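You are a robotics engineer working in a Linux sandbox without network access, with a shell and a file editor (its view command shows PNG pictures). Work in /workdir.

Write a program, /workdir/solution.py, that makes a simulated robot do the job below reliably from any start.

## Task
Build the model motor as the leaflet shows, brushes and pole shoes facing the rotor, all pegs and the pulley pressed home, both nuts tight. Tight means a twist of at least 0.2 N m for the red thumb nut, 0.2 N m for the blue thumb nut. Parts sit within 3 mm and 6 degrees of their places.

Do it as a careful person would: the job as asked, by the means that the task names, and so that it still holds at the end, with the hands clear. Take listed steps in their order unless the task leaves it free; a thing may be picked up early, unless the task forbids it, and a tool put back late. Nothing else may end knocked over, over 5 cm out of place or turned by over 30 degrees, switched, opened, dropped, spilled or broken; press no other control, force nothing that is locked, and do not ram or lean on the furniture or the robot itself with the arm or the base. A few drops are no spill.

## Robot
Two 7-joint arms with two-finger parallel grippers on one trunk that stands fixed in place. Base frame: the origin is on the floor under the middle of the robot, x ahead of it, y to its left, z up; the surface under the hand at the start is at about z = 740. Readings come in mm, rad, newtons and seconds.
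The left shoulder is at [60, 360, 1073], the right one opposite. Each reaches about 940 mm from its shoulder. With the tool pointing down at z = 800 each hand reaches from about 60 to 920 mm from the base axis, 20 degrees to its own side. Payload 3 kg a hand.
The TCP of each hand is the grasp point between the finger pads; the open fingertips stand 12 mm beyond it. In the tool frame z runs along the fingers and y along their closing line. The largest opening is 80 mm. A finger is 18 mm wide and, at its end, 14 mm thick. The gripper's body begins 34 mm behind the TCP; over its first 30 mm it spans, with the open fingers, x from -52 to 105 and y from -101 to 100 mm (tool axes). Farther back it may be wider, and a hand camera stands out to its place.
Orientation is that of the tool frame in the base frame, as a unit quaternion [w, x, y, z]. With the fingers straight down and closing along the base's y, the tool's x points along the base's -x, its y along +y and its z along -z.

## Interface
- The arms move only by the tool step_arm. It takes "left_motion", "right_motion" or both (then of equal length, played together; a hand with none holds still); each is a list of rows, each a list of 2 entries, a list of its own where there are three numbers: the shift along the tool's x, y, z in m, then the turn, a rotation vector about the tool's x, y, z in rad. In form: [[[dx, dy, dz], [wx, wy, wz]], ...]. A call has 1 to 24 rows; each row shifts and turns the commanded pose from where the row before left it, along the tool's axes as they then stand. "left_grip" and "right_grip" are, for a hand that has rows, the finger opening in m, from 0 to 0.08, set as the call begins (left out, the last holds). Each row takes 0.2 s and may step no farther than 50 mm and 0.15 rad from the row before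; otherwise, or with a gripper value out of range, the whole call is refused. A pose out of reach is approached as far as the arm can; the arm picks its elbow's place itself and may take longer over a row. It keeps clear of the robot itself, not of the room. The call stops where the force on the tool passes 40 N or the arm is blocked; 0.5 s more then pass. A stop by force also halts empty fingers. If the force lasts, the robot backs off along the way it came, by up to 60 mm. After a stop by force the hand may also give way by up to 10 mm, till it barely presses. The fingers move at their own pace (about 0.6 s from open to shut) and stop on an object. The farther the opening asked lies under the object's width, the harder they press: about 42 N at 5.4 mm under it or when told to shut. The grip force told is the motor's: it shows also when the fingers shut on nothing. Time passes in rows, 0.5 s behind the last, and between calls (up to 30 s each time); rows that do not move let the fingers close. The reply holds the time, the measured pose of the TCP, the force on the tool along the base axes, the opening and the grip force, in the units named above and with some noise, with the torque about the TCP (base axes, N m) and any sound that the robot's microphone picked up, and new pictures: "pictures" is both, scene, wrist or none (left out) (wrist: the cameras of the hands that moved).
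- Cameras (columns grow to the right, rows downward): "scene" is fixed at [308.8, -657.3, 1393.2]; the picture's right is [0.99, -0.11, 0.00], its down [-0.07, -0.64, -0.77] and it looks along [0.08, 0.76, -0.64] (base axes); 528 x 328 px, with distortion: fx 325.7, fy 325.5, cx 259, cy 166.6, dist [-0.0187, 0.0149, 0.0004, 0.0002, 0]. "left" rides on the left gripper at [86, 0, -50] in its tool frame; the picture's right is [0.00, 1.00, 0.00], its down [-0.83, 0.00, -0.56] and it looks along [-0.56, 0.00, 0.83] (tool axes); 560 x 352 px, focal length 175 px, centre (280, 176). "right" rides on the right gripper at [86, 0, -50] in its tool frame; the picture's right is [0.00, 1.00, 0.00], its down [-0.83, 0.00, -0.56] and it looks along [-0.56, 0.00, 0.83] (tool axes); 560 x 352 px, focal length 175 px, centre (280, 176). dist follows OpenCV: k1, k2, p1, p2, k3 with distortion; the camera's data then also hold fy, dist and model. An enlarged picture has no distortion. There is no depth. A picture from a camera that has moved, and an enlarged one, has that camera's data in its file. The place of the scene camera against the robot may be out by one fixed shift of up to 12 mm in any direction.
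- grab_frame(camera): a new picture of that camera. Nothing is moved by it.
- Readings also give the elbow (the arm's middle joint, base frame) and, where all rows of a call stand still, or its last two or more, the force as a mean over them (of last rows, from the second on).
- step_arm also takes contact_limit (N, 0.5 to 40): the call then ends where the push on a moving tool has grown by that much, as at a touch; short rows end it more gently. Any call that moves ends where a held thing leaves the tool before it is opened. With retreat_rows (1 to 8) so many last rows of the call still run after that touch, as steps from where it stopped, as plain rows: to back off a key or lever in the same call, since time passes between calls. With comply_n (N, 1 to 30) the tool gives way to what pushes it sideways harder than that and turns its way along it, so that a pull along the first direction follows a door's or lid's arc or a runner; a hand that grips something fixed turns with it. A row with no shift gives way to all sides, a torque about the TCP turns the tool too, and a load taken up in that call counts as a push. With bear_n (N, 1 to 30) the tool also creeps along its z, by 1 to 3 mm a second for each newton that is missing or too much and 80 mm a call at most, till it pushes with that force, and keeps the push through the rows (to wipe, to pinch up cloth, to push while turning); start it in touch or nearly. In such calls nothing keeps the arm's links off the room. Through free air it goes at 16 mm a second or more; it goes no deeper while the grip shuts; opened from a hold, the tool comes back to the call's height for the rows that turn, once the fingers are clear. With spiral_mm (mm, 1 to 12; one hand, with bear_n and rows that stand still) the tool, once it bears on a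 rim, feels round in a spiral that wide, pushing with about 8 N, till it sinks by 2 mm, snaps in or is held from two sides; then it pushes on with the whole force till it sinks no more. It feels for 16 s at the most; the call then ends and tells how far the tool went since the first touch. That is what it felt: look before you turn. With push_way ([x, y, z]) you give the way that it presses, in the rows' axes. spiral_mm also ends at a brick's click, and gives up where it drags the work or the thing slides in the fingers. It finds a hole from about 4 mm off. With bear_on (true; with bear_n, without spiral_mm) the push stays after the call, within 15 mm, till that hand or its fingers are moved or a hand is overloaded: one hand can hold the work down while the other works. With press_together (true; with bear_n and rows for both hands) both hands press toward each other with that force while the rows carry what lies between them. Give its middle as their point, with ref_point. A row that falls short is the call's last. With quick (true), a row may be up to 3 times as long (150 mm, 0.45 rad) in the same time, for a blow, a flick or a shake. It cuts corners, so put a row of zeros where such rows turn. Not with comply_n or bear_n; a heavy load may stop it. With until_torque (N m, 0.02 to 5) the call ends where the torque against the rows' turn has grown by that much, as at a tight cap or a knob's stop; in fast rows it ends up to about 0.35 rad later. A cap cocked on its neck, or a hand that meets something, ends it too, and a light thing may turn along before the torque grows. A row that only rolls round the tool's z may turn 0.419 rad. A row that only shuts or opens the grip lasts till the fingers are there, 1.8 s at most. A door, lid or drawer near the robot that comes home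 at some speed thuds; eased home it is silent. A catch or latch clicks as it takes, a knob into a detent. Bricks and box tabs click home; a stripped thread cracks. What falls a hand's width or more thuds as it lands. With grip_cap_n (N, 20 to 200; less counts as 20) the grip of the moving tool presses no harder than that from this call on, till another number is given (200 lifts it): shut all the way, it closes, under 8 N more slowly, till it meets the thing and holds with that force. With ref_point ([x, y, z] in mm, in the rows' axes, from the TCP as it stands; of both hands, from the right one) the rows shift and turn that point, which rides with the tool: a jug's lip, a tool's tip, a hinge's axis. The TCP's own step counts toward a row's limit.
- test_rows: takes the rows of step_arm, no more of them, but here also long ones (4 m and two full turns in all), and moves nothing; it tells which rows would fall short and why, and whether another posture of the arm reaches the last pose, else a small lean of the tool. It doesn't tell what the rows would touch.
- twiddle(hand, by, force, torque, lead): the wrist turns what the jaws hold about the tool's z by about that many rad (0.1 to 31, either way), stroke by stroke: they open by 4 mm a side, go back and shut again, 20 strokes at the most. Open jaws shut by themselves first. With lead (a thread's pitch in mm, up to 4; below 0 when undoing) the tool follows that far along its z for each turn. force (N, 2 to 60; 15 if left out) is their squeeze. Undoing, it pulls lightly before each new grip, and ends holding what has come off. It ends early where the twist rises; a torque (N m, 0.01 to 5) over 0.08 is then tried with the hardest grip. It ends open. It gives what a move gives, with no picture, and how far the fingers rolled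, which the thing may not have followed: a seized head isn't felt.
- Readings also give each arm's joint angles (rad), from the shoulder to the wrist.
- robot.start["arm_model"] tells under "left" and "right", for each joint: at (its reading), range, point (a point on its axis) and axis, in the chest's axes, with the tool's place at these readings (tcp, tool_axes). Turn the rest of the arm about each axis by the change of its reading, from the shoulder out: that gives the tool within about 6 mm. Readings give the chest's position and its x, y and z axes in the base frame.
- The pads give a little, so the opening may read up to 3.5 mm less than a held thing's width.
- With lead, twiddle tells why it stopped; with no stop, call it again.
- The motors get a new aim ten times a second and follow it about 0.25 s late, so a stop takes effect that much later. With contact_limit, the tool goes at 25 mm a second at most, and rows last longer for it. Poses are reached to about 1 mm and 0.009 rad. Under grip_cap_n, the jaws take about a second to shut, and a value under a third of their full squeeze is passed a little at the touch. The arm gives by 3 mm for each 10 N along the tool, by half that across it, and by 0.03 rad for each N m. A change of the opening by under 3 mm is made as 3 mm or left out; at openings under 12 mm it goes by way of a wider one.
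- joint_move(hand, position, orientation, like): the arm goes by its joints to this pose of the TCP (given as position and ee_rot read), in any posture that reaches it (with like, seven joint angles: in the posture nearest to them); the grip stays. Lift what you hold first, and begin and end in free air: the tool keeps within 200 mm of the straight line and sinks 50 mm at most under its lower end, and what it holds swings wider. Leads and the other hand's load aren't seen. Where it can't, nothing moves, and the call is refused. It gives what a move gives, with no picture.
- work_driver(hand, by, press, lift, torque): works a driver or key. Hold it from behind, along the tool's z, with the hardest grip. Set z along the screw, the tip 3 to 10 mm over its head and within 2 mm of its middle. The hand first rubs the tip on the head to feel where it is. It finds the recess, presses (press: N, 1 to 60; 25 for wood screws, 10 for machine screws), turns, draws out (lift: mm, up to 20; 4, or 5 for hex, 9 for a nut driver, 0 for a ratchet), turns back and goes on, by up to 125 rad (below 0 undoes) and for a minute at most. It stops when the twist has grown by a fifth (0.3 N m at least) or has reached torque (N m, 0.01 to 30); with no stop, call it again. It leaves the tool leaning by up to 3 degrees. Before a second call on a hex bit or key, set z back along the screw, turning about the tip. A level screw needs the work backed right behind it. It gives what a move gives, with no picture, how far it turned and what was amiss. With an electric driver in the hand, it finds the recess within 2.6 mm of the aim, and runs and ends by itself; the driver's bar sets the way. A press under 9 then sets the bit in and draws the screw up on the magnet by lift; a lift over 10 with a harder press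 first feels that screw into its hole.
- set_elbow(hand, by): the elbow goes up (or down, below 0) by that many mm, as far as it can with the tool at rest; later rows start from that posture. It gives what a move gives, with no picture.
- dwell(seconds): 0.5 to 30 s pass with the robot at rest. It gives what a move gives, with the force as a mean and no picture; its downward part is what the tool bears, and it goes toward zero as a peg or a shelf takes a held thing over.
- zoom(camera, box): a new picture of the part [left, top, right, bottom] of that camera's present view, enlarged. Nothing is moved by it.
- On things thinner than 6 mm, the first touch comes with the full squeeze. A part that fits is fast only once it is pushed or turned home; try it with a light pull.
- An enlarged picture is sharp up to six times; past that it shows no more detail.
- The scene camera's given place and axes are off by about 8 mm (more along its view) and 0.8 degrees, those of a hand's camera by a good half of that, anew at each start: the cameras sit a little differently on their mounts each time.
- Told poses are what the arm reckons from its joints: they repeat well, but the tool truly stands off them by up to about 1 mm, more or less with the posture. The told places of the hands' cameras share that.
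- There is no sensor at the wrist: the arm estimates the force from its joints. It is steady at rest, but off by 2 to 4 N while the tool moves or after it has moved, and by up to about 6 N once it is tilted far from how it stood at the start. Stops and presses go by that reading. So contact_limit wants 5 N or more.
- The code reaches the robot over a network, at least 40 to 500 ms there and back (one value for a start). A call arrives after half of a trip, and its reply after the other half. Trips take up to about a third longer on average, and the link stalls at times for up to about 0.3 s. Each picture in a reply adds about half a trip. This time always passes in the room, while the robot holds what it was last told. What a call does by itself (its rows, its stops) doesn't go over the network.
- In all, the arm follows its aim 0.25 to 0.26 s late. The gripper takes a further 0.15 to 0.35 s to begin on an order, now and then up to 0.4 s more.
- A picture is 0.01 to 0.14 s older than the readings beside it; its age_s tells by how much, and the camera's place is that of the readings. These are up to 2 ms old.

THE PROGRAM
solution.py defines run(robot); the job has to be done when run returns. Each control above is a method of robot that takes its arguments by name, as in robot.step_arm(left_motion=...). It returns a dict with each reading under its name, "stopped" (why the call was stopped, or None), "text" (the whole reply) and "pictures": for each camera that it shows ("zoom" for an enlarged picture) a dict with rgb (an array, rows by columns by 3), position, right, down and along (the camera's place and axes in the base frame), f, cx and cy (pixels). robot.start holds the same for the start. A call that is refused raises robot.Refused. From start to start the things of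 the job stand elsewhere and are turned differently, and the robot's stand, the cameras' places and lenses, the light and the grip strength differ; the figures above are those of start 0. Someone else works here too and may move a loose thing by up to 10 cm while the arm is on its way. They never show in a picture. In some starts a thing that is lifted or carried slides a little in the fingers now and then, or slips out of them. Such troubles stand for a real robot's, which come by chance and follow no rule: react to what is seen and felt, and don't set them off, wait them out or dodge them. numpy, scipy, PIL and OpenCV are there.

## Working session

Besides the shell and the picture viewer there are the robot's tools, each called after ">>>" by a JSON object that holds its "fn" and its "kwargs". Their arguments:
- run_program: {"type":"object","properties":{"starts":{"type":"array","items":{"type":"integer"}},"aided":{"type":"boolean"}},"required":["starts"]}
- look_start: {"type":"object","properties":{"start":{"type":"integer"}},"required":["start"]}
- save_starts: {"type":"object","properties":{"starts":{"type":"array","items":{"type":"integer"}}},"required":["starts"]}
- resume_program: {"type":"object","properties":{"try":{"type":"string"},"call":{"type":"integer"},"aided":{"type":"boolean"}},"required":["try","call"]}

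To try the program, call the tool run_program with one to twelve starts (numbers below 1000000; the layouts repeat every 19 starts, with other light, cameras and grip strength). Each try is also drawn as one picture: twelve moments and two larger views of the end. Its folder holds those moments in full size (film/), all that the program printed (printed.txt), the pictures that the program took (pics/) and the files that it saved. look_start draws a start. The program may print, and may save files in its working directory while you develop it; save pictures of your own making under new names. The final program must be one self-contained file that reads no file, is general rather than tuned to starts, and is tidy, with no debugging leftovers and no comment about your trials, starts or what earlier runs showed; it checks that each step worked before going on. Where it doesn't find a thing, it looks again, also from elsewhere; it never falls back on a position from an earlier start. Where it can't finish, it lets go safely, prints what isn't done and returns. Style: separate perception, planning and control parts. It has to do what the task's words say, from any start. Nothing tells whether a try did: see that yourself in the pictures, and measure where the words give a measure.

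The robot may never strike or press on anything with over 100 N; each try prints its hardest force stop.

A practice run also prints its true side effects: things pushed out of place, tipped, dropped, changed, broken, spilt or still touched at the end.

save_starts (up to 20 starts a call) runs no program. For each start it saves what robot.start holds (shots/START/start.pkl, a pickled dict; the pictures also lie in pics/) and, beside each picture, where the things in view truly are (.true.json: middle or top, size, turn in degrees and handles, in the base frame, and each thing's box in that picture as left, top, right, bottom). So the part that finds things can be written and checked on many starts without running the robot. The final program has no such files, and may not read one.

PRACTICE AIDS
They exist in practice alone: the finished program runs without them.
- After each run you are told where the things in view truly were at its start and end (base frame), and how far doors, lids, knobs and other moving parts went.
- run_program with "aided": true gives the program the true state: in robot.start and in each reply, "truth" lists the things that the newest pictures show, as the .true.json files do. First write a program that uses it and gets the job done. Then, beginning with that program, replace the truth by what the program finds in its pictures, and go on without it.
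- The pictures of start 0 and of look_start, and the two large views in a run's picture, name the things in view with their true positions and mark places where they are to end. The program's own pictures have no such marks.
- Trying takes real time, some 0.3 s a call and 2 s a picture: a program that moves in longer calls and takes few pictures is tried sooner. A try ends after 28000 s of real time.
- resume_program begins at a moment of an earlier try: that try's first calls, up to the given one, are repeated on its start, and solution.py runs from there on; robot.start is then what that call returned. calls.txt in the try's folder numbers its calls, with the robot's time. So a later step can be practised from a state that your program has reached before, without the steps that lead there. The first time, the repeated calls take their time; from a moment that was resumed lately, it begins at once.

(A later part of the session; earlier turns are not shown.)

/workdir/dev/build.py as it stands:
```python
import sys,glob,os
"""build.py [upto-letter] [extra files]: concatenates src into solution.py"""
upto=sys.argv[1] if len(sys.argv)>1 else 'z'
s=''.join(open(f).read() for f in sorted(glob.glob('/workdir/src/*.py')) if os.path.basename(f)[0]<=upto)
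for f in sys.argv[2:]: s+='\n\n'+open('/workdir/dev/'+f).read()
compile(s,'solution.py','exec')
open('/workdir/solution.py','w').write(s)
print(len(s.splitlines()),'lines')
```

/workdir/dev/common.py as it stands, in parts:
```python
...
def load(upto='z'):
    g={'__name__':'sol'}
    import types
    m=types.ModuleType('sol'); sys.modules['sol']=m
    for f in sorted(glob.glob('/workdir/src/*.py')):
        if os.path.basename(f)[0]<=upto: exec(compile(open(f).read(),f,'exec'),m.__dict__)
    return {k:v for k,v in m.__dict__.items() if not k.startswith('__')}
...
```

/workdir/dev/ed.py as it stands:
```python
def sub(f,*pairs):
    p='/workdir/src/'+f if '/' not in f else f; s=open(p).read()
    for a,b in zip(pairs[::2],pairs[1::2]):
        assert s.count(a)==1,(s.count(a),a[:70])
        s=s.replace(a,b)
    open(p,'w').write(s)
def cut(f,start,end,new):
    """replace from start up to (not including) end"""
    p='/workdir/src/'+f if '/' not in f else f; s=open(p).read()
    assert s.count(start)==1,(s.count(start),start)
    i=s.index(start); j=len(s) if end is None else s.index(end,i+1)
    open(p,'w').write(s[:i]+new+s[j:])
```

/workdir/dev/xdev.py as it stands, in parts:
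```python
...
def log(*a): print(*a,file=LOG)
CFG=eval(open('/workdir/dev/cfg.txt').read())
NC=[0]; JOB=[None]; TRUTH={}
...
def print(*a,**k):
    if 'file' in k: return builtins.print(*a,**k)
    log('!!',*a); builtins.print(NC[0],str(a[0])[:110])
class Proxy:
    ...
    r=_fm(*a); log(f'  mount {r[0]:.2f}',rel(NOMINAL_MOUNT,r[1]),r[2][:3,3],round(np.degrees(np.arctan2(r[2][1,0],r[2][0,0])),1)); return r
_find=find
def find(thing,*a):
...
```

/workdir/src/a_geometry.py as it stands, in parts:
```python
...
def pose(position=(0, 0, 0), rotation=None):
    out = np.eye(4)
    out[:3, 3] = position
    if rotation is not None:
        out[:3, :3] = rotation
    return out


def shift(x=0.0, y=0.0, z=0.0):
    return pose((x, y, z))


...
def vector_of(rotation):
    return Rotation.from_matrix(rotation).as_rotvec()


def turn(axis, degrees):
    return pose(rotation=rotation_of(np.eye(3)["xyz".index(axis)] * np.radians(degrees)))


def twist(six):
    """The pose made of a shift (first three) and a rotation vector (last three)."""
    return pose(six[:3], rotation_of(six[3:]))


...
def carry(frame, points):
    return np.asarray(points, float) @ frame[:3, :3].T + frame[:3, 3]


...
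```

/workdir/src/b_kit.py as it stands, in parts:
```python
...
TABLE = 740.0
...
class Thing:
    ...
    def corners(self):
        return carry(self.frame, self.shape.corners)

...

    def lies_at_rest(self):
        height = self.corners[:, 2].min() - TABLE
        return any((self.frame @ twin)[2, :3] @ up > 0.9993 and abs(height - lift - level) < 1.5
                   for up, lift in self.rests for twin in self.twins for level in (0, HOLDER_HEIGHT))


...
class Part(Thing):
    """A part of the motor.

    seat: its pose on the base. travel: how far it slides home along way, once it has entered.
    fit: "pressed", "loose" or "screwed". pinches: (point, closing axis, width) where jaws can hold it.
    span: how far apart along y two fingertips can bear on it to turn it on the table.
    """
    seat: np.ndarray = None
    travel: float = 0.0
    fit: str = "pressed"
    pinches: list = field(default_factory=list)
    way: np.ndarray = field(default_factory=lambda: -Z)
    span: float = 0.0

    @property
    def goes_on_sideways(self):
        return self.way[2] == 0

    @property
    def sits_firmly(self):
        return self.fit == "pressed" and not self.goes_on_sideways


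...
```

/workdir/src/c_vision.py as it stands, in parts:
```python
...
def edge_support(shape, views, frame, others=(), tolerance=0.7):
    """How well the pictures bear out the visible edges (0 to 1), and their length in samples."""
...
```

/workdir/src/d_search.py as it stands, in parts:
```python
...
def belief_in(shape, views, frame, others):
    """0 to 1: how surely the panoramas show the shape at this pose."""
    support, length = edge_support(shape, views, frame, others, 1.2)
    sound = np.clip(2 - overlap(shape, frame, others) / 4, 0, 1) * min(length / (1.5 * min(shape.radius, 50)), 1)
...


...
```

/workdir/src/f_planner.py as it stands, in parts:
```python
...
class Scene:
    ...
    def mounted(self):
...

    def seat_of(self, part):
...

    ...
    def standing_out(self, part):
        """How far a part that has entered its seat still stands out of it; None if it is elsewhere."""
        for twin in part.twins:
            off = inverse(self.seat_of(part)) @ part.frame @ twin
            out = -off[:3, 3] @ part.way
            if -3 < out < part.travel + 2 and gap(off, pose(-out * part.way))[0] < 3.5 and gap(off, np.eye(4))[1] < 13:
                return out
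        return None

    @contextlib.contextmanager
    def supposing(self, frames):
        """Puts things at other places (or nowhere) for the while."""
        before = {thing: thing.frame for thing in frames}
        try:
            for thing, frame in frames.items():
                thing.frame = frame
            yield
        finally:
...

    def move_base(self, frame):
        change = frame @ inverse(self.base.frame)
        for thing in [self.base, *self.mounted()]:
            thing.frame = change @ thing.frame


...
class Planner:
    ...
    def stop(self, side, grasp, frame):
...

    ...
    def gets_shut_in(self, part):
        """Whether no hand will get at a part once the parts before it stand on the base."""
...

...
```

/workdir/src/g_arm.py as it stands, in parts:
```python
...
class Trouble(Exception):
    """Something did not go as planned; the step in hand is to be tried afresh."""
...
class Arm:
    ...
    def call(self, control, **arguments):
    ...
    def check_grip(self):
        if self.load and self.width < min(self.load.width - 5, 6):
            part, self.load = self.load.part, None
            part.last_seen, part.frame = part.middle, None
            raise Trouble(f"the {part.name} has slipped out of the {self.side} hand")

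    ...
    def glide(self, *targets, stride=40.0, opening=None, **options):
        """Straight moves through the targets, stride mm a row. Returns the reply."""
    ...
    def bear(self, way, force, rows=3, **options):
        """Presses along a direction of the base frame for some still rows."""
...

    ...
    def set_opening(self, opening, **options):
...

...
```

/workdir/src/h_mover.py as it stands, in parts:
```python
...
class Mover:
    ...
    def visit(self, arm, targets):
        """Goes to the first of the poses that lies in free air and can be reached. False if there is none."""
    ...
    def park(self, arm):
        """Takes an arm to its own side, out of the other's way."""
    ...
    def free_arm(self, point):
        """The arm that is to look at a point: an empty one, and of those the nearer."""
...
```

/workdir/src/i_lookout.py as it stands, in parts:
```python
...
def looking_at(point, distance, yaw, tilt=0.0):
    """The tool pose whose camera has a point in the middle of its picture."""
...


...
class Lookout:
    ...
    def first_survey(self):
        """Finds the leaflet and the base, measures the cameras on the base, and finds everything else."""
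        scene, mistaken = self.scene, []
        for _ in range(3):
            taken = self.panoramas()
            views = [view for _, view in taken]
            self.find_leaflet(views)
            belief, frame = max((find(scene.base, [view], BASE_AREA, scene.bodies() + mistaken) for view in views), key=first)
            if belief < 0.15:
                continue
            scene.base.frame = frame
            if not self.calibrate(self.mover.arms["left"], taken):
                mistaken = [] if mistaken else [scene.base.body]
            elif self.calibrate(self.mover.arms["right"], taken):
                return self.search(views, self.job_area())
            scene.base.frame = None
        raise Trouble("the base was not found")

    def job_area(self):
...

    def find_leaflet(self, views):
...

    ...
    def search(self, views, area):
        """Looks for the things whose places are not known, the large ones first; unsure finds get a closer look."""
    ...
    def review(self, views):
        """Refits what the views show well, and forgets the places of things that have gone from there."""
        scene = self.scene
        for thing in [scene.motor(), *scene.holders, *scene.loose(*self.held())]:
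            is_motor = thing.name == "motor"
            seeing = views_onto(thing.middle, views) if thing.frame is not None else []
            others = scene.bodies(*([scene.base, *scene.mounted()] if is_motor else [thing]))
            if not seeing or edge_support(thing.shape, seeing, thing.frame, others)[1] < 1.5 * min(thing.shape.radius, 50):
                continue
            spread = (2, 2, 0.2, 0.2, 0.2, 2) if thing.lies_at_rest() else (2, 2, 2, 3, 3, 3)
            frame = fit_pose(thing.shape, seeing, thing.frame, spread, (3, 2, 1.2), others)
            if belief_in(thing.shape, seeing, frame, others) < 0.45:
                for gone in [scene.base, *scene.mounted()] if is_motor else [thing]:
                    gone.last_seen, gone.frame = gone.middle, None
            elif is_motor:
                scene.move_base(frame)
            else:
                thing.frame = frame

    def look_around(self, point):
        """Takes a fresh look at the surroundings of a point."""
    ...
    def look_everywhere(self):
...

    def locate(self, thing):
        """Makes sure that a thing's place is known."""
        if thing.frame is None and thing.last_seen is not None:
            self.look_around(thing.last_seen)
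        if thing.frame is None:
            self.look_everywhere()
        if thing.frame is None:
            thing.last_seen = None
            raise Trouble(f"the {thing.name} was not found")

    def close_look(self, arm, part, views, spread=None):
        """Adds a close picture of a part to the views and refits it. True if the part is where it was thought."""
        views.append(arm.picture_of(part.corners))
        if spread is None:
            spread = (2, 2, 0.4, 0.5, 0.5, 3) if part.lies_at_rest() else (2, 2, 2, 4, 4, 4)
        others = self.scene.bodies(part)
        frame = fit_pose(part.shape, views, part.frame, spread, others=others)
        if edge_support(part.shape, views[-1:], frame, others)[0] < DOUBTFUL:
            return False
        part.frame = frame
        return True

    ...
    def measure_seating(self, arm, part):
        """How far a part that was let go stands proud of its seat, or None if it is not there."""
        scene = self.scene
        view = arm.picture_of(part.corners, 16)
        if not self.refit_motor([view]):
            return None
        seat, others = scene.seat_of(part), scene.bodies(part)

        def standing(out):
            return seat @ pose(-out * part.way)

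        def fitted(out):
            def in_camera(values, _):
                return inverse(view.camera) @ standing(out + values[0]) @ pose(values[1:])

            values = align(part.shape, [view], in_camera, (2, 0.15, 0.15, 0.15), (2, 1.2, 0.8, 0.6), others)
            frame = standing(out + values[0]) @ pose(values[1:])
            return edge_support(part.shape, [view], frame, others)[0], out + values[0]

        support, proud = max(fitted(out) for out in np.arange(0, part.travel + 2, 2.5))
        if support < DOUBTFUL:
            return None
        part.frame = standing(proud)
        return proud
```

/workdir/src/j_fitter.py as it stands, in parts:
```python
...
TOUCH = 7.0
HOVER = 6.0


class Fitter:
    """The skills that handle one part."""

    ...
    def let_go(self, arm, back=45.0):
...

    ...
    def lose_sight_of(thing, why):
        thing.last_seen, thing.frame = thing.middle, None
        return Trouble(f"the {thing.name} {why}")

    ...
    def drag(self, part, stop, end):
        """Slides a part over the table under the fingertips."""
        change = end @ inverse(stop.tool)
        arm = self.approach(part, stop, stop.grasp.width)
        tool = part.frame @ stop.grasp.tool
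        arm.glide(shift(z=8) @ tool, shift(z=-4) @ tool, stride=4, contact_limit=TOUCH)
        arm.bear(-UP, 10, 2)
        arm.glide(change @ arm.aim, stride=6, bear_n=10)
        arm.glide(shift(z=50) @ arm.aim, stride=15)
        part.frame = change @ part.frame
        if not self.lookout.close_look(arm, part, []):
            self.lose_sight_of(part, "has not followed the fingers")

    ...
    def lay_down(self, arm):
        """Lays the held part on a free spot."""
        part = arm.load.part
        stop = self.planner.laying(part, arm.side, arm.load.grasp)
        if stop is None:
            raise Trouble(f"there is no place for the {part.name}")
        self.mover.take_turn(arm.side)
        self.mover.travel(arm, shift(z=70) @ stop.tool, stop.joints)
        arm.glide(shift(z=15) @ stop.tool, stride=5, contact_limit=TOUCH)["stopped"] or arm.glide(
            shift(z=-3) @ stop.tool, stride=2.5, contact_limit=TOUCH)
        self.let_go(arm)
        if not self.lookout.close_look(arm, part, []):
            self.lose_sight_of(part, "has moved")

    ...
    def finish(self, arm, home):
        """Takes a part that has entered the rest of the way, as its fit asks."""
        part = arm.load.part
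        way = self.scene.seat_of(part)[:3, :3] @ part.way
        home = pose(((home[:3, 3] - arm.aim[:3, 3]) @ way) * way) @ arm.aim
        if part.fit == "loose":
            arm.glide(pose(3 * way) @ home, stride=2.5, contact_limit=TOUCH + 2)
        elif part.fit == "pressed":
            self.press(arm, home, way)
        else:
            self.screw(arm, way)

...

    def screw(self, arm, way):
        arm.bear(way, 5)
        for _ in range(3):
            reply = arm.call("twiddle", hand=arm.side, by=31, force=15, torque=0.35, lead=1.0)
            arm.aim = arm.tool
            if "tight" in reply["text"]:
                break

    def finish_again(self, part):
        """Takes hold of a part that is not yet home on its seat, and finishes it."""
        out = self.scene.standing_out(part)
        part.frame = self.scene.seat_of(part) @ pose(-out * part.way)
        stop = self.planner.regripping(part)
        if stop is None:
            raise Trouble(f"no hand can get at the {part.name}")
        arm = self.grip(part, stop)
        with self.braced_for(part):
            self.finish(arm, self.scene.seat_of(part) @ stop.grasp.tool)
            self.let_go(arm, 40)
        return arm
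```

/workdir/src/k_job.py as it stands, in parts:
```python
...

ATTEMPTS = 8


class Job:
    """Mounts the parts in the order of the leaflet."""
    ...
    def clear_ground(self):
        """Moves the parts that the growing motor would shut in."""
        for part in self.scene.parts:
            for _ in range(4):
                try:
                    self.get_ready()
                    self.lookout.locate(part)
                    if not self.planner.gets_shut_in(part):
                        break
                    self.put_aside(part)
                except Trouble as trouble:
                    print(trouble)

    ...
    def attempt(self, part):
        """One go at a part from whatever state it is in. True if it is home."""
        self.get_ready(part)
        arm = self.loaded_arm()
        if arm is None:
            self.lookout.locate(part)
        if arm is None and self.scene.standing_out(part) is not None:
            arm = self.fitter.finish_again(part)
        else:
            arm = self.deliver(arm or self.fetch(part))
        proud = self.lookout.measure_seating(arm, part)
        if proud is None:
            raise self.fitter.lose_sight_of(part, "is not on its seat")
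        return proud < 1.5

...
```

View /workdir/tmp/a.png

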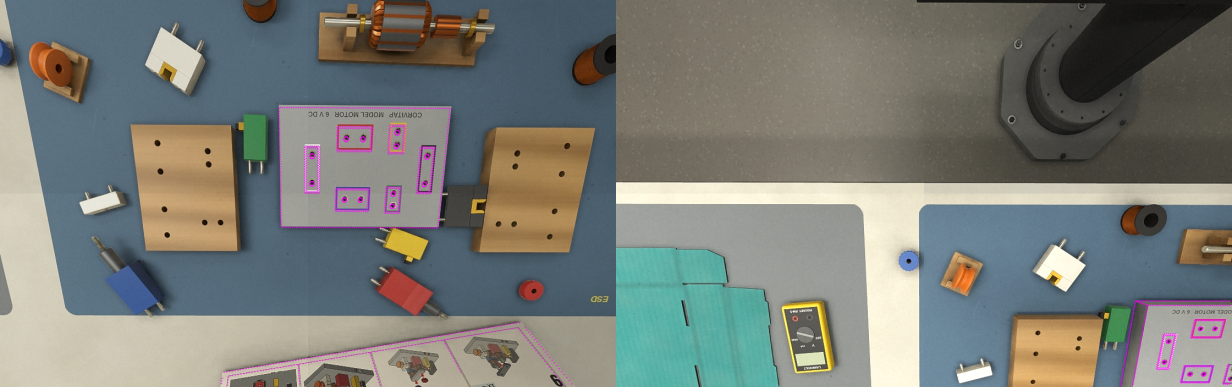

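```bash
cd /workdir/dev; cat > /tmp/e.py <<'E'
import sys; sys.path.insert(0,'/workdir/dev')
from ed import *
sub('i_lookout.py','''                return self.search(views, self.job_area())''','''                self.find_leaflet(views)
                return self.search(views, self.job_area())''',
'''            if belief_in(thing.shape, seeing, frame, others) < 0.45:''','''            if edge_support(thing.shape, seeing, frame, others, 1.2)[0] < 0.4:''')
cut('i_lookout.py','    def locate(','    def close_look','''    def locate(self, thing):
        """Makes sure that the places of a thing and of the motor are known."""
        both = thing, self.scene.base
        for sought in both:
            if sought.frame is None and sought.last_seen is not None:
                self.look_around(sought.last_seen)
            if sought.frame is None:
                self.look_everywhere()
        for sought in both:
            if sought.frame is None:
                raise Trouble(f"the {sought.name} was not found")

''')
sub('i_lookout.py','''        part.frame = standing(proud)
        return proud
''','''        part.frame = standing(proud)
        return proud

    def check_seating(self, arm, part):
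        """As measure_seating, but looks again from elsewhere before it gives None."""
        proud = self.measure_seating(arm, part)
        if proud is None:
            self.look_around(self.scene.base.middle)
            self.locate(self.scene.base)
        for yaw in (0, 80, -80, 160):
            middle = carry(self.scene.seat_of(part), part.shape.middle)
            if proud is None and self.mover.visit(arm := self.mover.free_arm(middle), [
                    looking_at(middle, distance + part.shape.radius, yaw) for distance in (150, 190)]):
                proud = self.measure_seating(arm, part)
        return proud
''')
cut('k_job.py','''        proud = self.lookout.measure_seating''',None,'''        proud = self.lookout.check_seating(arm, part)
        if proud is None and self.scene.standing_out(part) is not None:
            part.forget()
        if proud is None:
            raise Trouble(f"the {part.name} is not on its seat")
        return proud < HOME

    def mount(self, part):
        for _ in range(ATTEMPTS):
            try:
                part.mounted = self.attempt(part)
            except Displaced as trouble:
                print(trouble)
                self.scene.forget_motor()
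            except Trouble as trouble:
                print(trouble)
            if part.mounted:
                return True
        return False

    def wind_up(self):
        """Leaves nothing in the hands, and takes them clear of the work."""
        for arm in self.mover.arms.values():
            for step in (self.fitter.lay_down, self.fitter.set_down):
                with contextlib.suppress(Trouble):
                    if arm.load:
                        step(arm)
        for arm in self.mover.arms.values():
            with contextlib.suppress(Trouble):
                self.mover.park(arm)

    def run(self):
        try:
            self.lookout.first_survey()
            self.clear_ground()
            for part in self.scene.parts:
                if not part.mounted and not self.mount(part):
                    break
        except Trouble as trouble:
            print(trouble)
        self.wind_up()
        left_over = [part.name for part in self.scene.parts if not part.mounted]
        print("not done: " + ", ".join(left_over) if left_over else "the motor is built")


def run(robot):
    Job(robot).run()
''')
sub('k_job.py','ATTEMPTS = 8\n','ATTEMPTS = 8\nHOME = 1.5\n')
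sub('b_kit.py','''    def lies_at_rest(self):''','''    def forget(self):
        if self.frame is not None:
            self.last_seen, self.frame = self.middle, None

    def lies_at_rest(self):''')
sub('f_planner.py','''        """How far a part that has entered its seat still stands out of it; None if it is elsewhere."""
        for twin in part.twins:''','''        """How far a part that has entered its seat still stands out of it; None if it is elsewhere."""
        for twin in part.twins if part.frame is not None else ():''',
'''    def move_base(self, frame):''','''    def forget_motor(self):
        for thing in [self.base, *self.mounted()]:
            thing.forget()

    def move_base(self, frame):''')
sub('i_lookout.py','''                for gone in [scene.base, *scene.mounted()] if is_motor else [thing]:
                    gone.last_seen, gone.frame = gone.middle, None
''','''                (scene.forget_motor if is_motor else thing.forget)()
''')
sub('g_arm.py','''            part.last_seen, part.frame = part.middle, None
''','''            part.forget()
''')
sub('j_fitter.py','''        thing.last_seen, thing.frame = thing.middle, None
''','''        thing.forget()
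''','''            self.lose_sight_of(part, "has not followed the fingers")''','''            part.forget()''')
cut('j_fitter.py','''        arm.glide(shift(z=15) @ stop.tool, stride=5, contact_limit=TOUCH)["stopped"] or''','''    @contextlib.contextmanager''','''        self.set_down(arm, stop.tool)
        if not self.lookout.close_look(arm, part, []):
            part.forget()

    def set_down(self, arm, tool=None):
        """Lowers the held part till it touches, at the tool pose or else straight below, and lets go."""
        tool = shift(z=TABLE - arm.load.part.corners[:, 2].min()) @ arm.aim if tool is None else tool
        if not arm.glide(shift(z=15) @ tool, stride=5, contact_limit=TOUCH)["stopped"]:
            arm.glide(shift(z=-3) @ tool, stride=2.5, contact_limit=TOUCH)
        self.let_go(arm)

''')
E
python3 /tmp/e.py; cd ..; python3 dev/build.py z xdev.py
```

```text
2745 lines
```

>>> {"fn": "run_program", "kwargs": {"starts": [0]}}

```text
start 0: the program ran to its end; ended at 1647 s after 791 calls; force stops 1, the hardest at 40 N; side effects: none; picture: runs/025_start0/film.png
truly, at the start (base frame, mm): motor rotor middle [383.0, 22.0, 770.0], turned -179.0 degrees; field coil middle [411.0, 184.0, 753.0], turned -107.0 degrees; field coil middle [334.0, -107.0, 753.0], turned 161.0 degrees; steel bridge middle [667.0, 113.0, 745.0], turned -175.0 degrees; black bearing post middle [372.0, 328.0, 747.0], turned 15.0 degrees; white bearing post middle [344.0, -222.0, 747.0], turned 105.0 degrees; black bearing cap middle [308.0, 90.0, 747.0], turned 36.0 degrees; white bearing cap middle [416.0, -135.0, 747.0], turned -151.0 degrees; orange pulley middle [450.0, -249.0, 762.0], turned -173.0 degrees; yellow brush holder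 middle [475.0, 409.0, 747.0], turned 35.0 degrees; green brush holder middle [302.0, -34.0, 747.0], turned -156.0 degrees; red pole shoe middle [639.0, -42.0, 755.0], turned 118.0 degrees; blue pole shoe middle [600.0, 28.0, 753.0], turned 161.0 degrees; red thumb nut middle [347.0, 161.0, 747.0], turned -115.0 degrees; blue thumb nut middle [467.0, -314.0, 747.0], turned -96.0 degrees; motor parts holder middle [525.0, -155.0, 750.0], turned -90.0 degrees
truly, at the end (base frame, mm): motor rotor middle [500.0, 52.0, 798.0], turned -180.0 degrees; field coil middle [467.0, 40.0, 832.0], turned 127.0 degrees; field coil middle [533.0, 40.0, 832.0], turned -100.0 degrees; steel bridge middle [501.0, 40.0, 851.0], turned 90.0 degrees; black bearing post middle [500.0, 124.0, 775.0], turned 90.0 degrees; white bearing post middle [500.0, -8.0, 775.0], turned 90.0 degrees; black bearing cap middle [500.0, 124.0, 806.0], turned -90.0 degrees; white bearing cap middle [500.0, -8.0, 806.0], turned 90.0 degrees; orange pulley middle [501.0, -31.0, 798.0], turned -180.0 degrees; yellow brush holder middle [472.0, 88.0, 779.0], turned -90.0 degrees; green brush holder middle [528.0, 88.0, 779.0], turned -90.0 degrees; red pole shoe middle [471.0, 40.0, 807.0], turned -90.0 degrees; blue pole shoe middle [529.0, 40.0, 806.0], turned -90.0 degrees; red thumb nut middle [467.0, 40.0, 863.0], turned 72.0 degrees; blue thumb nut middle [533.0, 40.0, 863.0], turned -121.0 degrees; yellow patch lead middle [426.0, 654.0, 742.0]
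truly, parts that move: teal kit box inner wall turns from 90 (shut) to 0 (open) degrees: 0 at the start, 0 to 0 on the way, 0 at the end; teal kit box front wall turns from 90 (shut) to 0 (open) degrees: -0 at the start, -0 to -0 on the way, -0 at the end
517 the red pole shoe has moved
791 the motor is built
```

```bash
cd /workdir; W=230 dev/lg 025_start0 '.' '== 13' | grep -E "==|seat|!!|REFUSED|bear|slid=True|way|mount|limit at"; W=420 dev/lg 025_start0 '== 14' | tail -14
```

```text
  mount 0.90 [  4.    4.4 -11.8][ 0.   0.2 -0.1] [500.18  50.17 762.4 ] -90.0
  mount 0.45 [  3.5   4.3 -11.8][ 0.1  0.4 -0.1] [500.09  50.6  762.37] 90.1
  mount 0.41 [  4.    4.5 -11.7][ 0.   0.3 -0.2] [500.23  66.38 762.33] 90.1
  mount 0.38 [  4.    4.3 -11.8][ 0.   0.2 -0.1] [500.1   30.03 762.39] 90.0
  mount 0.31 [  4.    3.9 -11.8][-0.   0.2 -0.1] [499.9   34.59 762.45] -90.1
  mount 0.33 [ -3.   -2.7 -14.7][-0.1  0.2  0.1] [492.97  57.78 762.07] -90.2
  mount 0.91 [ 0.2 -1.8  8.2][-0.2 -0.6  0.1] [500.23  50.05 762.62] -90.0
  mount 0.45 [-0.1 -1.9  8.4][-0.3 -0.5  0. ] [500.22  50.64 762.57] 90.0
  mount 0.30 [-6.5 -1.3  8.1][-0.1  1.4  0.6] [500.05  66.04 762.68] 90.0
  mount 0.39 [ 0.2 -2.   8.2][-0.3 -0.6  0. ] [500.18  29.98 762.62] 90.0
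  mount 0.28 [ 0.1 -2.4  8. ][-0.3 -0.5  0. ] [500.02  33.55 762.76] -89.9
  mount 0.25 [-6.6 -1.   8.8][-0.2  1.3  0.5] [500.87  64.41 762.62] -90.0
== surveyed call 91
 123 212.8 step l bear_n=10 push_way=[-0.012, 0.001, 1.0] [668.2 111.4 762.4] F [-3.1  0.1 10.8] w 56.2 
 124 215.1 step l bear_n=10 [669.  112.4 762.5] F [-1.5  0.4  9.8] w 56.2 
== 0 black post call 127
  seat 175 proud=0.15 sup 0.77 base [ 0.1 -0.3 -0.1][ 0.  -0.   0.1] felt [-0.6 -0.2 -0.3]
== 1 white post call 175
  seat 228 proud=0.04 sup 0.80 base [-0.1 -0.   0.1][ 0. -0.  0.] felt [-0.8  0.3 -0.6]
== 2 rotor call 228
  seat 259 proud=-0.07 sup 0.52 base [-0.2 -0.  -0.1][-0.1 -0.   0. ] felt [-0.2 -0.3  0.2]
== 3 black cap call 259
  seat 311 proud=0.04 sup 0.82 base [ 0.5  0.2 -0.2][-0.   0.1 -0. ] felt [ 0.   0.5 -0.3]
== 4 white cap call 311
  seat 360 proud=-0.38 sup 0.81 base [-0.3  0.1  0. ][ 0.1 -0.   0. ] felt [-0.1  0.1 -0.4]
== 5 pulley call 360
  seat 398 proud=-0.67 sup 0.68 base [-0.7  0.1  0. ][-0.  -0.   0.1] felt [-1.5  0.5  0.2]
== 6 yellow brush holder call 398
  way (65, 170) [ 0.48  0.22  0.01  2.4   0.    0.52 -1.07] [ 1.44  0.92 -1.33  2.45  0.95  0.93  1.65]
  way (250, 110) [ 1.31  0.84 -1.17  2.49  0.93  0.77  1.65] [ 0.71  0.42  0.03  2.07  1.64  0.63 -2.54]
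  load 436 slid=True sup 0.76/93 [-1.   0.1 -1. ][-0.2  0.5  0.1]
  way (250, 250) [-1.26  1.16  1.32  2.56 -0.6   0.33 -2.75] [ 0.83  0.41  0.02  2.13 -0.46  0.46  1.24]
  seat 456 proud=0.11 sup 0.78 base [ 0.2  0.  -0.1][-0. -0. -0.] felt [-0.2  0.4 -0. ]
== 7 green brush holder call 456
 505 845.8 step r  [533.2  88.9 812.6] F [-0.3  0.5 -0.5] w 12.9 row 3: the force on the tool passed its limit at 40 N heard: snap
  seat 510 proud=-0.42 sup 0.56 base [ 0.2 -0.2 -0.1][ 0. -0. -0.] felt [ 0.5 -0.3 -0.3]
== 8 red pole shoe call 510
!! the red pole shoe has moved
  seat 584 proud=-0.61 sup 0.64 base [ 0.1 -0.1  0.2][-0.  0.  0.] felt [-0.6  0.3 -0.5]
== 9 blue pole shoe call 584
  seat 633 proud=0.48 sup 0.62 base [ 0.2  0.3 -0. ][ 0. -0.  0.] felt [-0.4 -0.2  0.7]
== 10 first coil call 633
  seat 664 proud=0.16 sup 0.75 base [ 0.7 -0.  -0.5][-0.   0.   0.1] felt [0.4 0.2 0.2]
== 11 second coil call 664
  seat 695 proud=0.19 sup 0.63 base [-0.1  0.3 -0.2][ 0.  -0.  -0.2] felt [0.2 0.1 0. ]
== 12 bridge call 695
  seat 725 proud=-0.1 sup 0.74 base [-0.1  0.2 -0. ][-0.  0.  0.] felt [-0.3  0.6 -0.4]
 750 1252.4 step l bear_n=5 push_way=[0.008, -0.005, 0.999] [467.6  40.  875.3] F [-1.4  2.6  5.3] w 25.0 
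  seat 757 proud=0.16 sup 0.70 base [-0.   0.3 -0.4][-0.1 -0.1 -0.1] felt [ 0.1  0.1 -0.3]
== 14 blue nut call 757
 782 1451.0 step r bear_n=5 push_way=[-0.017, 0.003, 0.994] [533.3  40.6 876.4] F [-3.3 -0.7  5.7] w 24.6 
  seat 789 proud=0.81 sup 0.68 base [-0.3 -0.2 -0.7][ 0.   0.  -0.1] felt [1.3 0.1 5.2]
!! the motor is built
== end 791 117.359821778
  load 779 slid=False sup 0.83/62 [-0. -0.  0.][ 0.  -0.1  0. ]
  motor 780 True sup 0.34/367 [-0.1 -0.1 -0.4][0. 0. 0.] [500.13  50.56 762.56]
 781 1449.5 step r contact_limi=6.0 [533.1  40.6 876.5] F [-1.8  0.9  0.3] w 24.6 row 8: TOUCH
 782 1451.0 step r bear_n=5 push_way=[-0.017, 0.003, 0.994] [533.3  40.6 876.4] F [-3.3 -0.7  5.7] w 24.6 
 783 1517.3 twid r by=31 force=15 torque=0.35 lead=1.0 [533.6  40.7 876.1] F [-1.4 -0.2 -0.9] w 38.6  fingers rolled: 17.279 strokes: 7
 784 1583.6 twid r by=31 force=15 torque=0.35 lead=1.0 [532.9  40.5 875.1] F [ 0.3 -0.4 -0.9] w 38.6  fingers rolled: 15.708 strokes: 6
 785 1637.5 twid r by=31 force=15 torque=0.35 lead=1.0 [533.5  39.3 875.5] F [-1.4 -1.1 -1.6] w 38.2 the twist at the wrist rose to the torque asked for fingers rolled: 4.52 strokes: 6
 786 1638.7 step r right_grip=0.034 [533.5  39.3 875.6] F [-1.4 -1.  -1.6] w 34.3 
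 787 1640.5 step r  [533.3  39.6 915.4] F [-0.9  0.3 -1. ] w 34.3 
  seat 789 proud=0.81 sup 0.68 base [-0.3 -0.2 -0.7][ 0.   0.  -0.1] felt [1.3 0.1 5.2]
 790 1644.6 join r  [ 612.3 -340.4  968.3] F [ 1.1  0.2 -1.1] w 34.3 
 791 1646.6 join r  [ 449.2 -641.2 1010.1] F [-0.3 -0.7 -0.9] w 34.3 
!! the motor is built
== end 791 117.359821778
```

```bash
cd /workdir; W=260 dev/lg 025_start0 '== 13' '== 14' | tail -14; ls -l --time-style=full-iso runs/025_start0/ck_s.pkl runs/025_start0/ck{0,5,13,14}.pkl runs/025_start0/ck_end.pkl runs/025_start0/film.png | cut -c30-; cat > dev/h1.py <<'E'
def _run():
    R=job.mover.arms['right']; R.aim=R.tool
    def show(t): log('   ',t,round(np.degrees(vector_of(R.tool[:3,:3]@a0[:3,:3].T))[2],1),R.tool[:3,3],R.moment,R.width)
    R.glide(shift(z=-4)@R.aim,stride=2); a0=R.aim
    R.set_opening(0); R.call('dwell',seconds=.5); show('shut')
    for k in range(1,22):
        R.glide(a0@turn('z',1.5*k if k<12 else 16.5+4*(k-11))); show(k)
job.run=_run
E
echo "dict(attempts=2,resume='025_start0/ck14',hook='h1.py',call=785)" > dev/cfg.txt; python3 dev/build.py z xdev.py
```

```text
 741 1240.2 join l  [467.7  40.2 925. ] F [-0.7 -0.3 -1.7] w 25.0 
  load 743 slid=False sup 0.76/62 [-0.1  0.   0. ][ 0.   0.4 -0. ]
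  motor 744 True sup 0.58/913 [ 0.1 -0.1  0.1][ 0. -0. -0.] [500.22  50.48 762.42]
 745 1245.7 step l contact_limi=7.0 [467.6  40.2 884.8] F [-0.4 -0.2 -0.7] w 25.0 
  load 747 slid=False sup 0.77/62 [-0.1 -0.   0. ][ 0.   0.2 -0. ]
  motor 748 True sup 0.55/834 [-0.  -0.1 -0. ][-0.  0.  0.] [500.16  50.5  762.43]
 749 1251.0 step l contact_limi=6.0 [467.3  40.1 875.3] F [-0.4  1.3 -1.2] w 25.0 row 8: TOUCH
 750 1252.4 step l bear_n=5 push_way=[0.008, -0.005, 0.999] [467.6  40.  875.3] F [-1.4  2.6  5.3] w 25.0 
 751 1319.0 twid l by=31 force=15 torque=0.35 lead=1.0 [466.6  40.1 872.1] F [-0.6 -0.8 -1. ] w 39.4  fingers rolled: 20.42 strokes: 7
 752 1383.8 twid l by=31 force=15 torque=0.35 lead=1.0 [467.   39.7 870. ] F [-1.3  1.2 -1.1] w 39.4  fingers rolled: 15.708 strokes: 6
 753 1409.8 twid l by=31 force=15 torque=0.35 lead=1.0 [467.1  40.2 869.5] F [ 0.1  0.7 -1. ] w 39.8 the twist at the wrist rose to the torque asked for fingers rolled: 1.85 strokes: 3
 754 1411.3 step l left_grip=0.034 [467.   40.8 869.5] F [ 0.   1.1 -0.7] w 33.9 
 755 1413.0 step l  [467.1  40.7 909.5] F [-0.4  0.7 -2.5] w 33.9 
  seat 757 proud=0.16 sup 0.70 base [-0.   0.3 -0.4][-0.1 -0.1 -0.1] felt [ 0.1  0.1 -0.3]
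217 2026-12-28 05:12:36.604551665 +0000 runs/025_start0/ck0.pkl
289 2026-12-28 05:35:51.724970387 +0000 runs/025_start0/ck13.pkl
290 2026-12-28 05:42:36.916617465 +0000 runs/025_start0/ck14.pkl
281 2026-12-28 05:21:41.662545644 +0000 runs/025_start0/ck5.pkl
291 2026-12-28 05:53:29.402498024 +0000 runs/025_start0/ck_end.pkl
217 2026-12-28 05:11:03.743195447 +0000 runs/025_start0/ck_s.pkl
661 1970-01-01 00:00:00.000000000 +0000 runs/025_start0/film.png
2745 lines
```

>>> {"fn": "resume_program", "kwargs": {"try": "025_start0", "call": 785}}

```text
start 0: the program ran to its end; ended at 1665 s after 25 calls; force stops 1, the hardest at 40 N; side effects: mo blue nut is still touched; picture: runs/026_start0/film.png
truly, at the start (base frame, mm): motor rotor middle [383.0, 22.0, 770.0], turned -179.0 degrees; field coil middle [411.0, 184.0, 753.0], turned -107.0 degrees; field coil middle [334.0, -107.0, 753.0], turned 161.0 degrees; steel bridge middle [667.0, 113.0, 745.0], turned -175.0 degrees; black bearing post middle [372.0, 328.0, 747.0], turned 15.0 degrees; white bearing post middle [344.0, -222.0, 747.0], turned 105.0 degrees; black bearing cap middle [308.0, 90.0, 747.0], turned 36.0 degrees; white bearing cap middle [416.0, -135.0, 747.0], turned -151.0 degrees; orange pulley middle [450.0, -249.0, 762.0], turned -173.0 degrees; yellow brush holder middle [475.0, 409.0, 747.0], turned 35.0 degrees; green brush holder middle [302.0, -34.0, 747.0], turned -156.0 degrees; red pole shoe middle [639.0, -42.0, 755.0], turned 118.0 degrees; blue pole shoe middle [600.0, 28.0, 753.0], turned 161.0 degrees; red thumb nut middle [347.0, 161.0, 747.0], turned -115.0 degrees; blue thumb nut middle [467.0, -314.0, 747.0], turned -96.0 degrees; motor parts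 holder middle [525.0, -155.0, 750.0], turned -90.0 degrees
truly, at the end (base frame, mm): motor rotor middle [500.0, 52.0, 798.0], turned -180.0 degrees; field coil middle [467.0, 40.0, 832.0], turned 127.0 degrees; field coil middle [533.0, 40.0, 832.0], turned -100.0 degrees; steel bridge middle [501.0, 40.0, 851.0], turned 90.0 degrees; black bearing post middle [500.0, 124.0, 775.0], turned 90.0 degrees; white bearing post middle [500.0, -8.0, 775.0], turned 90.0 degrees; black bearing cap middle [500.0, 124.0, 806.0], turned -90.0 degrees; white bearing cap middle [500.0, -8.0, 806.0], turned 90.0 degrees; orange pulley middle [501.0, -31.0, 798.0], turned -180.0 degrees; yellow brush holder middle [472.0, 88.0, 779.0], turned -90.0 degrees; green brush holder middle [528.0, 88.0, 779.0], turned -90.0 degrees; red pole shoe middle [471.0, 40.0, 807.0], turned -90.0 degrees; blue pole shoe middle [529.0, 40.0, 807.0], turned -90.0 degrees; red thumb nut middle [467.0, 40.0, 863.0], turned 72.0 degrees; blue thumb nut middle [533.0, 40.0, 863.0], turned -137.0 degrees; motor base middle [500.0, 50.0, 751.0], turned -90.0 degrees
truly, parts that move: teal kit box inner wall turns from 90 (shut) to 0 (open) degrees: 0 at the start, 0 to 0 on the way, 0 at the end
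```

```bash
cd /workdir/runs/026_start0; grep -v " step " log.txt | cut -c1-120; grep -E "heard|row" log.txt
```

```text
    shut 0.0 [533.3  39.3 872. ] [ 0.18 -0.37  0.06] 24.6
    1 -0.8 [533.3  39.4 872. ] [ 0.03 -0.27  0.3 ] 24.6
    2 -2.5 [533.3  39.3 872. ] [ 0.01 -0.11  0.43] 24.6
    3 -3.7 [533.2  39.3 872. ] [0.04 0.01 0.39] 24.6
    4 -5.3 [533.2  39.3 872. ] [0.13 0.13 0.36] 24.6
    5 -6.7 [533.2  39.4 872. ] [0.08 0.14 0.39] 24.6
    6 -8.1 [533.2  39.4 872. ] [ 0.18 -0.31  0.51] 24.6
    7 -9.6 [533.2  39.4 872. ] [ 0.17 -0.01  0.56] 24.6
    8 -11.0 [533.1  39.4 872. ] [0.15 0.23 0.38] 24.6
    9 -12.4 [533.1  39.4 872. ] [0.04 0.02 0.63] 24.6
    10 -14.1 [533.1  39.5 872. ] [0.11 0.05 0.61] 24.6
    11 -15.4 [533.1  39.5 872. ] [ 0.13 -0.05  0.58] 24.6
    12 -19.6 [533.   39.8 871.9] [-0.11 -0.43  0.42] 24.6
    13 -23.7 [533.   39.5 871.9] [-0.06  0.02  0.32] 25.0
    14 -27.9 [533.   39.7 871.9] [-0.19 -0.58  0.36] 25.0
    15 -31.8 [533.   39.8 871.8] [-0.08 -0.2   0.26] 25.0
    16 -36.0 [532.9  39.8 871.8] [ 0.01 -0.14  0.23] 25.0
    17 -40.3 [532.7  39.9 871.7] [-0.02 -0.39  0.1 ] 24.6
    18 -43.8 [532.7  40.  871.7] [-0.02 -0.12  0.29] 24.6
    19 -47.4 [532.7  40.  871.7] [-0.04 -0.15  0.37] 24.6
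    20 -51.3 [532.8  40.2 871.7] [-0.09 -0.2   0.53] 24.6
    21 -55.8 [532.7  40.  871.7] [-0.11 -0.2   0.43] 25.0
== end 810 2.41948418
```

```bash
cd /workdir/runs; for d in 011_*; do echo $d $(ls -l --time-style=full-iso $d/log.txt $d/ck*.pkl $d/*.pkl 2>/dev/null | awk '{print substr($7,1,8)}' | sort | sed -n '1p;$p' | tr '\n' ' ') $(tail -1 $d/calls.txt); done; ls -l --time-style=full-iso 025_start0/ck*.pkl | awk '{print substr($7,1,8), $9}' | sort | tr '\n' ' '; grep -E "^== " 025_start0/log.txt | awk '{print $NF}' | while read n; do grep "^$n " 025_start0/calls.txt | cut -d' ' -f1,2; done | tr '\n' ';'; nproc; ls 011_start1 | head -20 | tr '\n' ' '
```

```text
011_start1 02:28:43 02:28:43 100 89.0 s joint_move
011_start13 02:28:12 02:28:12 58 47.7 s joint_move
011_start14 02:29:03 02:29:03 100 105.1 s joint_move
011_start16 02:28:13 02:28:13 62 49.2 s grab_frame
011_start4 02:28:14 02:28:14 58 49.6 s joint_move
05:11:03 025_start0/ck_s.pkl 05:12:36 025_start0/ck0.pkl 05:14:29 025_start0/ck1.pkl 05:16:35 025_start0/ck2.pkl 05:17:30 025_start0/ck3.pkl 05:19:45 025_start0/ck4.pkl 05:21:41 025_start0/ck5.pkl 05:23:24 025_start0/ck6.pkl 05:25:51 025_start0/ck7.pkl 05:27:51 025_start0/ck8.pkl 05:30:37 025_start0/ck9.pkl 05:32:40 025_start0/ck10.pkl 05:33:51 025_start0/ck11.pkl 05:34:56 025_start0/ck12.pkl 05:35:51 025_start0/ck13.pkl 05:42:36 025_start0/ck14.pkl 05:53:29 025_start0/ck_end.pkl 91 122.7;127 218.3;175 299.1;228 389.0;259 437.2;311 520.5;360 598.2;398 655.7;456 764.7;510 851.6;584 966.5;633 1051.7;664 1107.5;695 1159.7;725 1208.8;757 1414.7;2
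calls.txt film film.png log.txt pics printed.txt solution.py survey.pkl 
```

```bash
cd /workdir/dev; cat > /tmp/e.py <<'E'
import sys; sys.path.insert(0,'/workdir/dev')
from ed import *
cut('j_fitter.py','    def screw(','    def finish_again','''    def screw(self, arm, home, way):
        """Runs a nut down its stud till it bears the twist."""
        part = arm.load.part
        arm.bear(way, 5)
        for lead in (PITCH, 0.01, 0.01, 0.01, 0.01):
            arm.call("twiddle", hand=arm.side, by=31, force=15, torque=TIGHTENING, lead=lead)
            arm.aim = arm.tool
            arm.glide(pose(home[:3, 3] - way, arm.tool[:3, :3]), stride=1.5, contact_limit=TOUCH)
            part.tight = self.twist_borne(arm, way) > TIGHT
            if part.tight:
                return

    @staticmethod
    def twist_borne(arm, way):
        """Grips a nut hard, turns it a little further, and gives the twist with which it resists."""
        arm.set_opening(0)
        idle, twists = arm.moment, []
        for degrees in (3, 2, 2):
            arm.glide(arm.aim @ turn("z", degrees))
            twists.append((idle - arm.moment) @ way)
        return np.median(twists)

''')
sub('j_fitter.py','self.screw(arm, way)','self.screw(arm, home, way)','HOVER = 6.0\n','HOVER = 6.0\nPITCH = 1.0\nTIGHTENING = 0.35\nTIGHT = 0.23\n')
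sub('b_kit.py','''    span: float = 0.0
''','''    span: float = 0.0
    tight = False
''')
sub('k_job.py','return proud < HOME','return proud < HOME and (part.tight or part.fit != "screwed")',
'''                    self.lookout.locate(part)
                    if not self.planner.gets_shut_in(part):''','''                    if part.last_seen is not None:
                        self.lookout.locate(part)
                    if part.frame is None or not self.planner.gets_shut_in(part):''')
sub('/workdir/dev/xdev.py','''_find=find''','''_tb=Fitter.twist_borne
def _tb2(arm,way):
    r=_tb(arm,way); log('  twist',round(r,2),arm.moment); return r
Fitter.twist_borne=staticmethod(_tb2)
_find=find''',"log('!!',*a); builtins.print(NC[0],str(a[0])[:110])","log('!!',*a); NP[0]+=1\n    if NP[0]<=3 or 'motor is built' in str(a[0]) or 'not done' in str(a[0]): builtins.print(NC[0],str(a[0])[:60])","NC=[0];","NC=[0]; NP=[0];")
E
python3 /tmp/e.py; cd ..; echo "dict(attempts=4)" > dev/cfg.txt; python3 dev/build.py z xdev.py
```

```text
2769 lines
```

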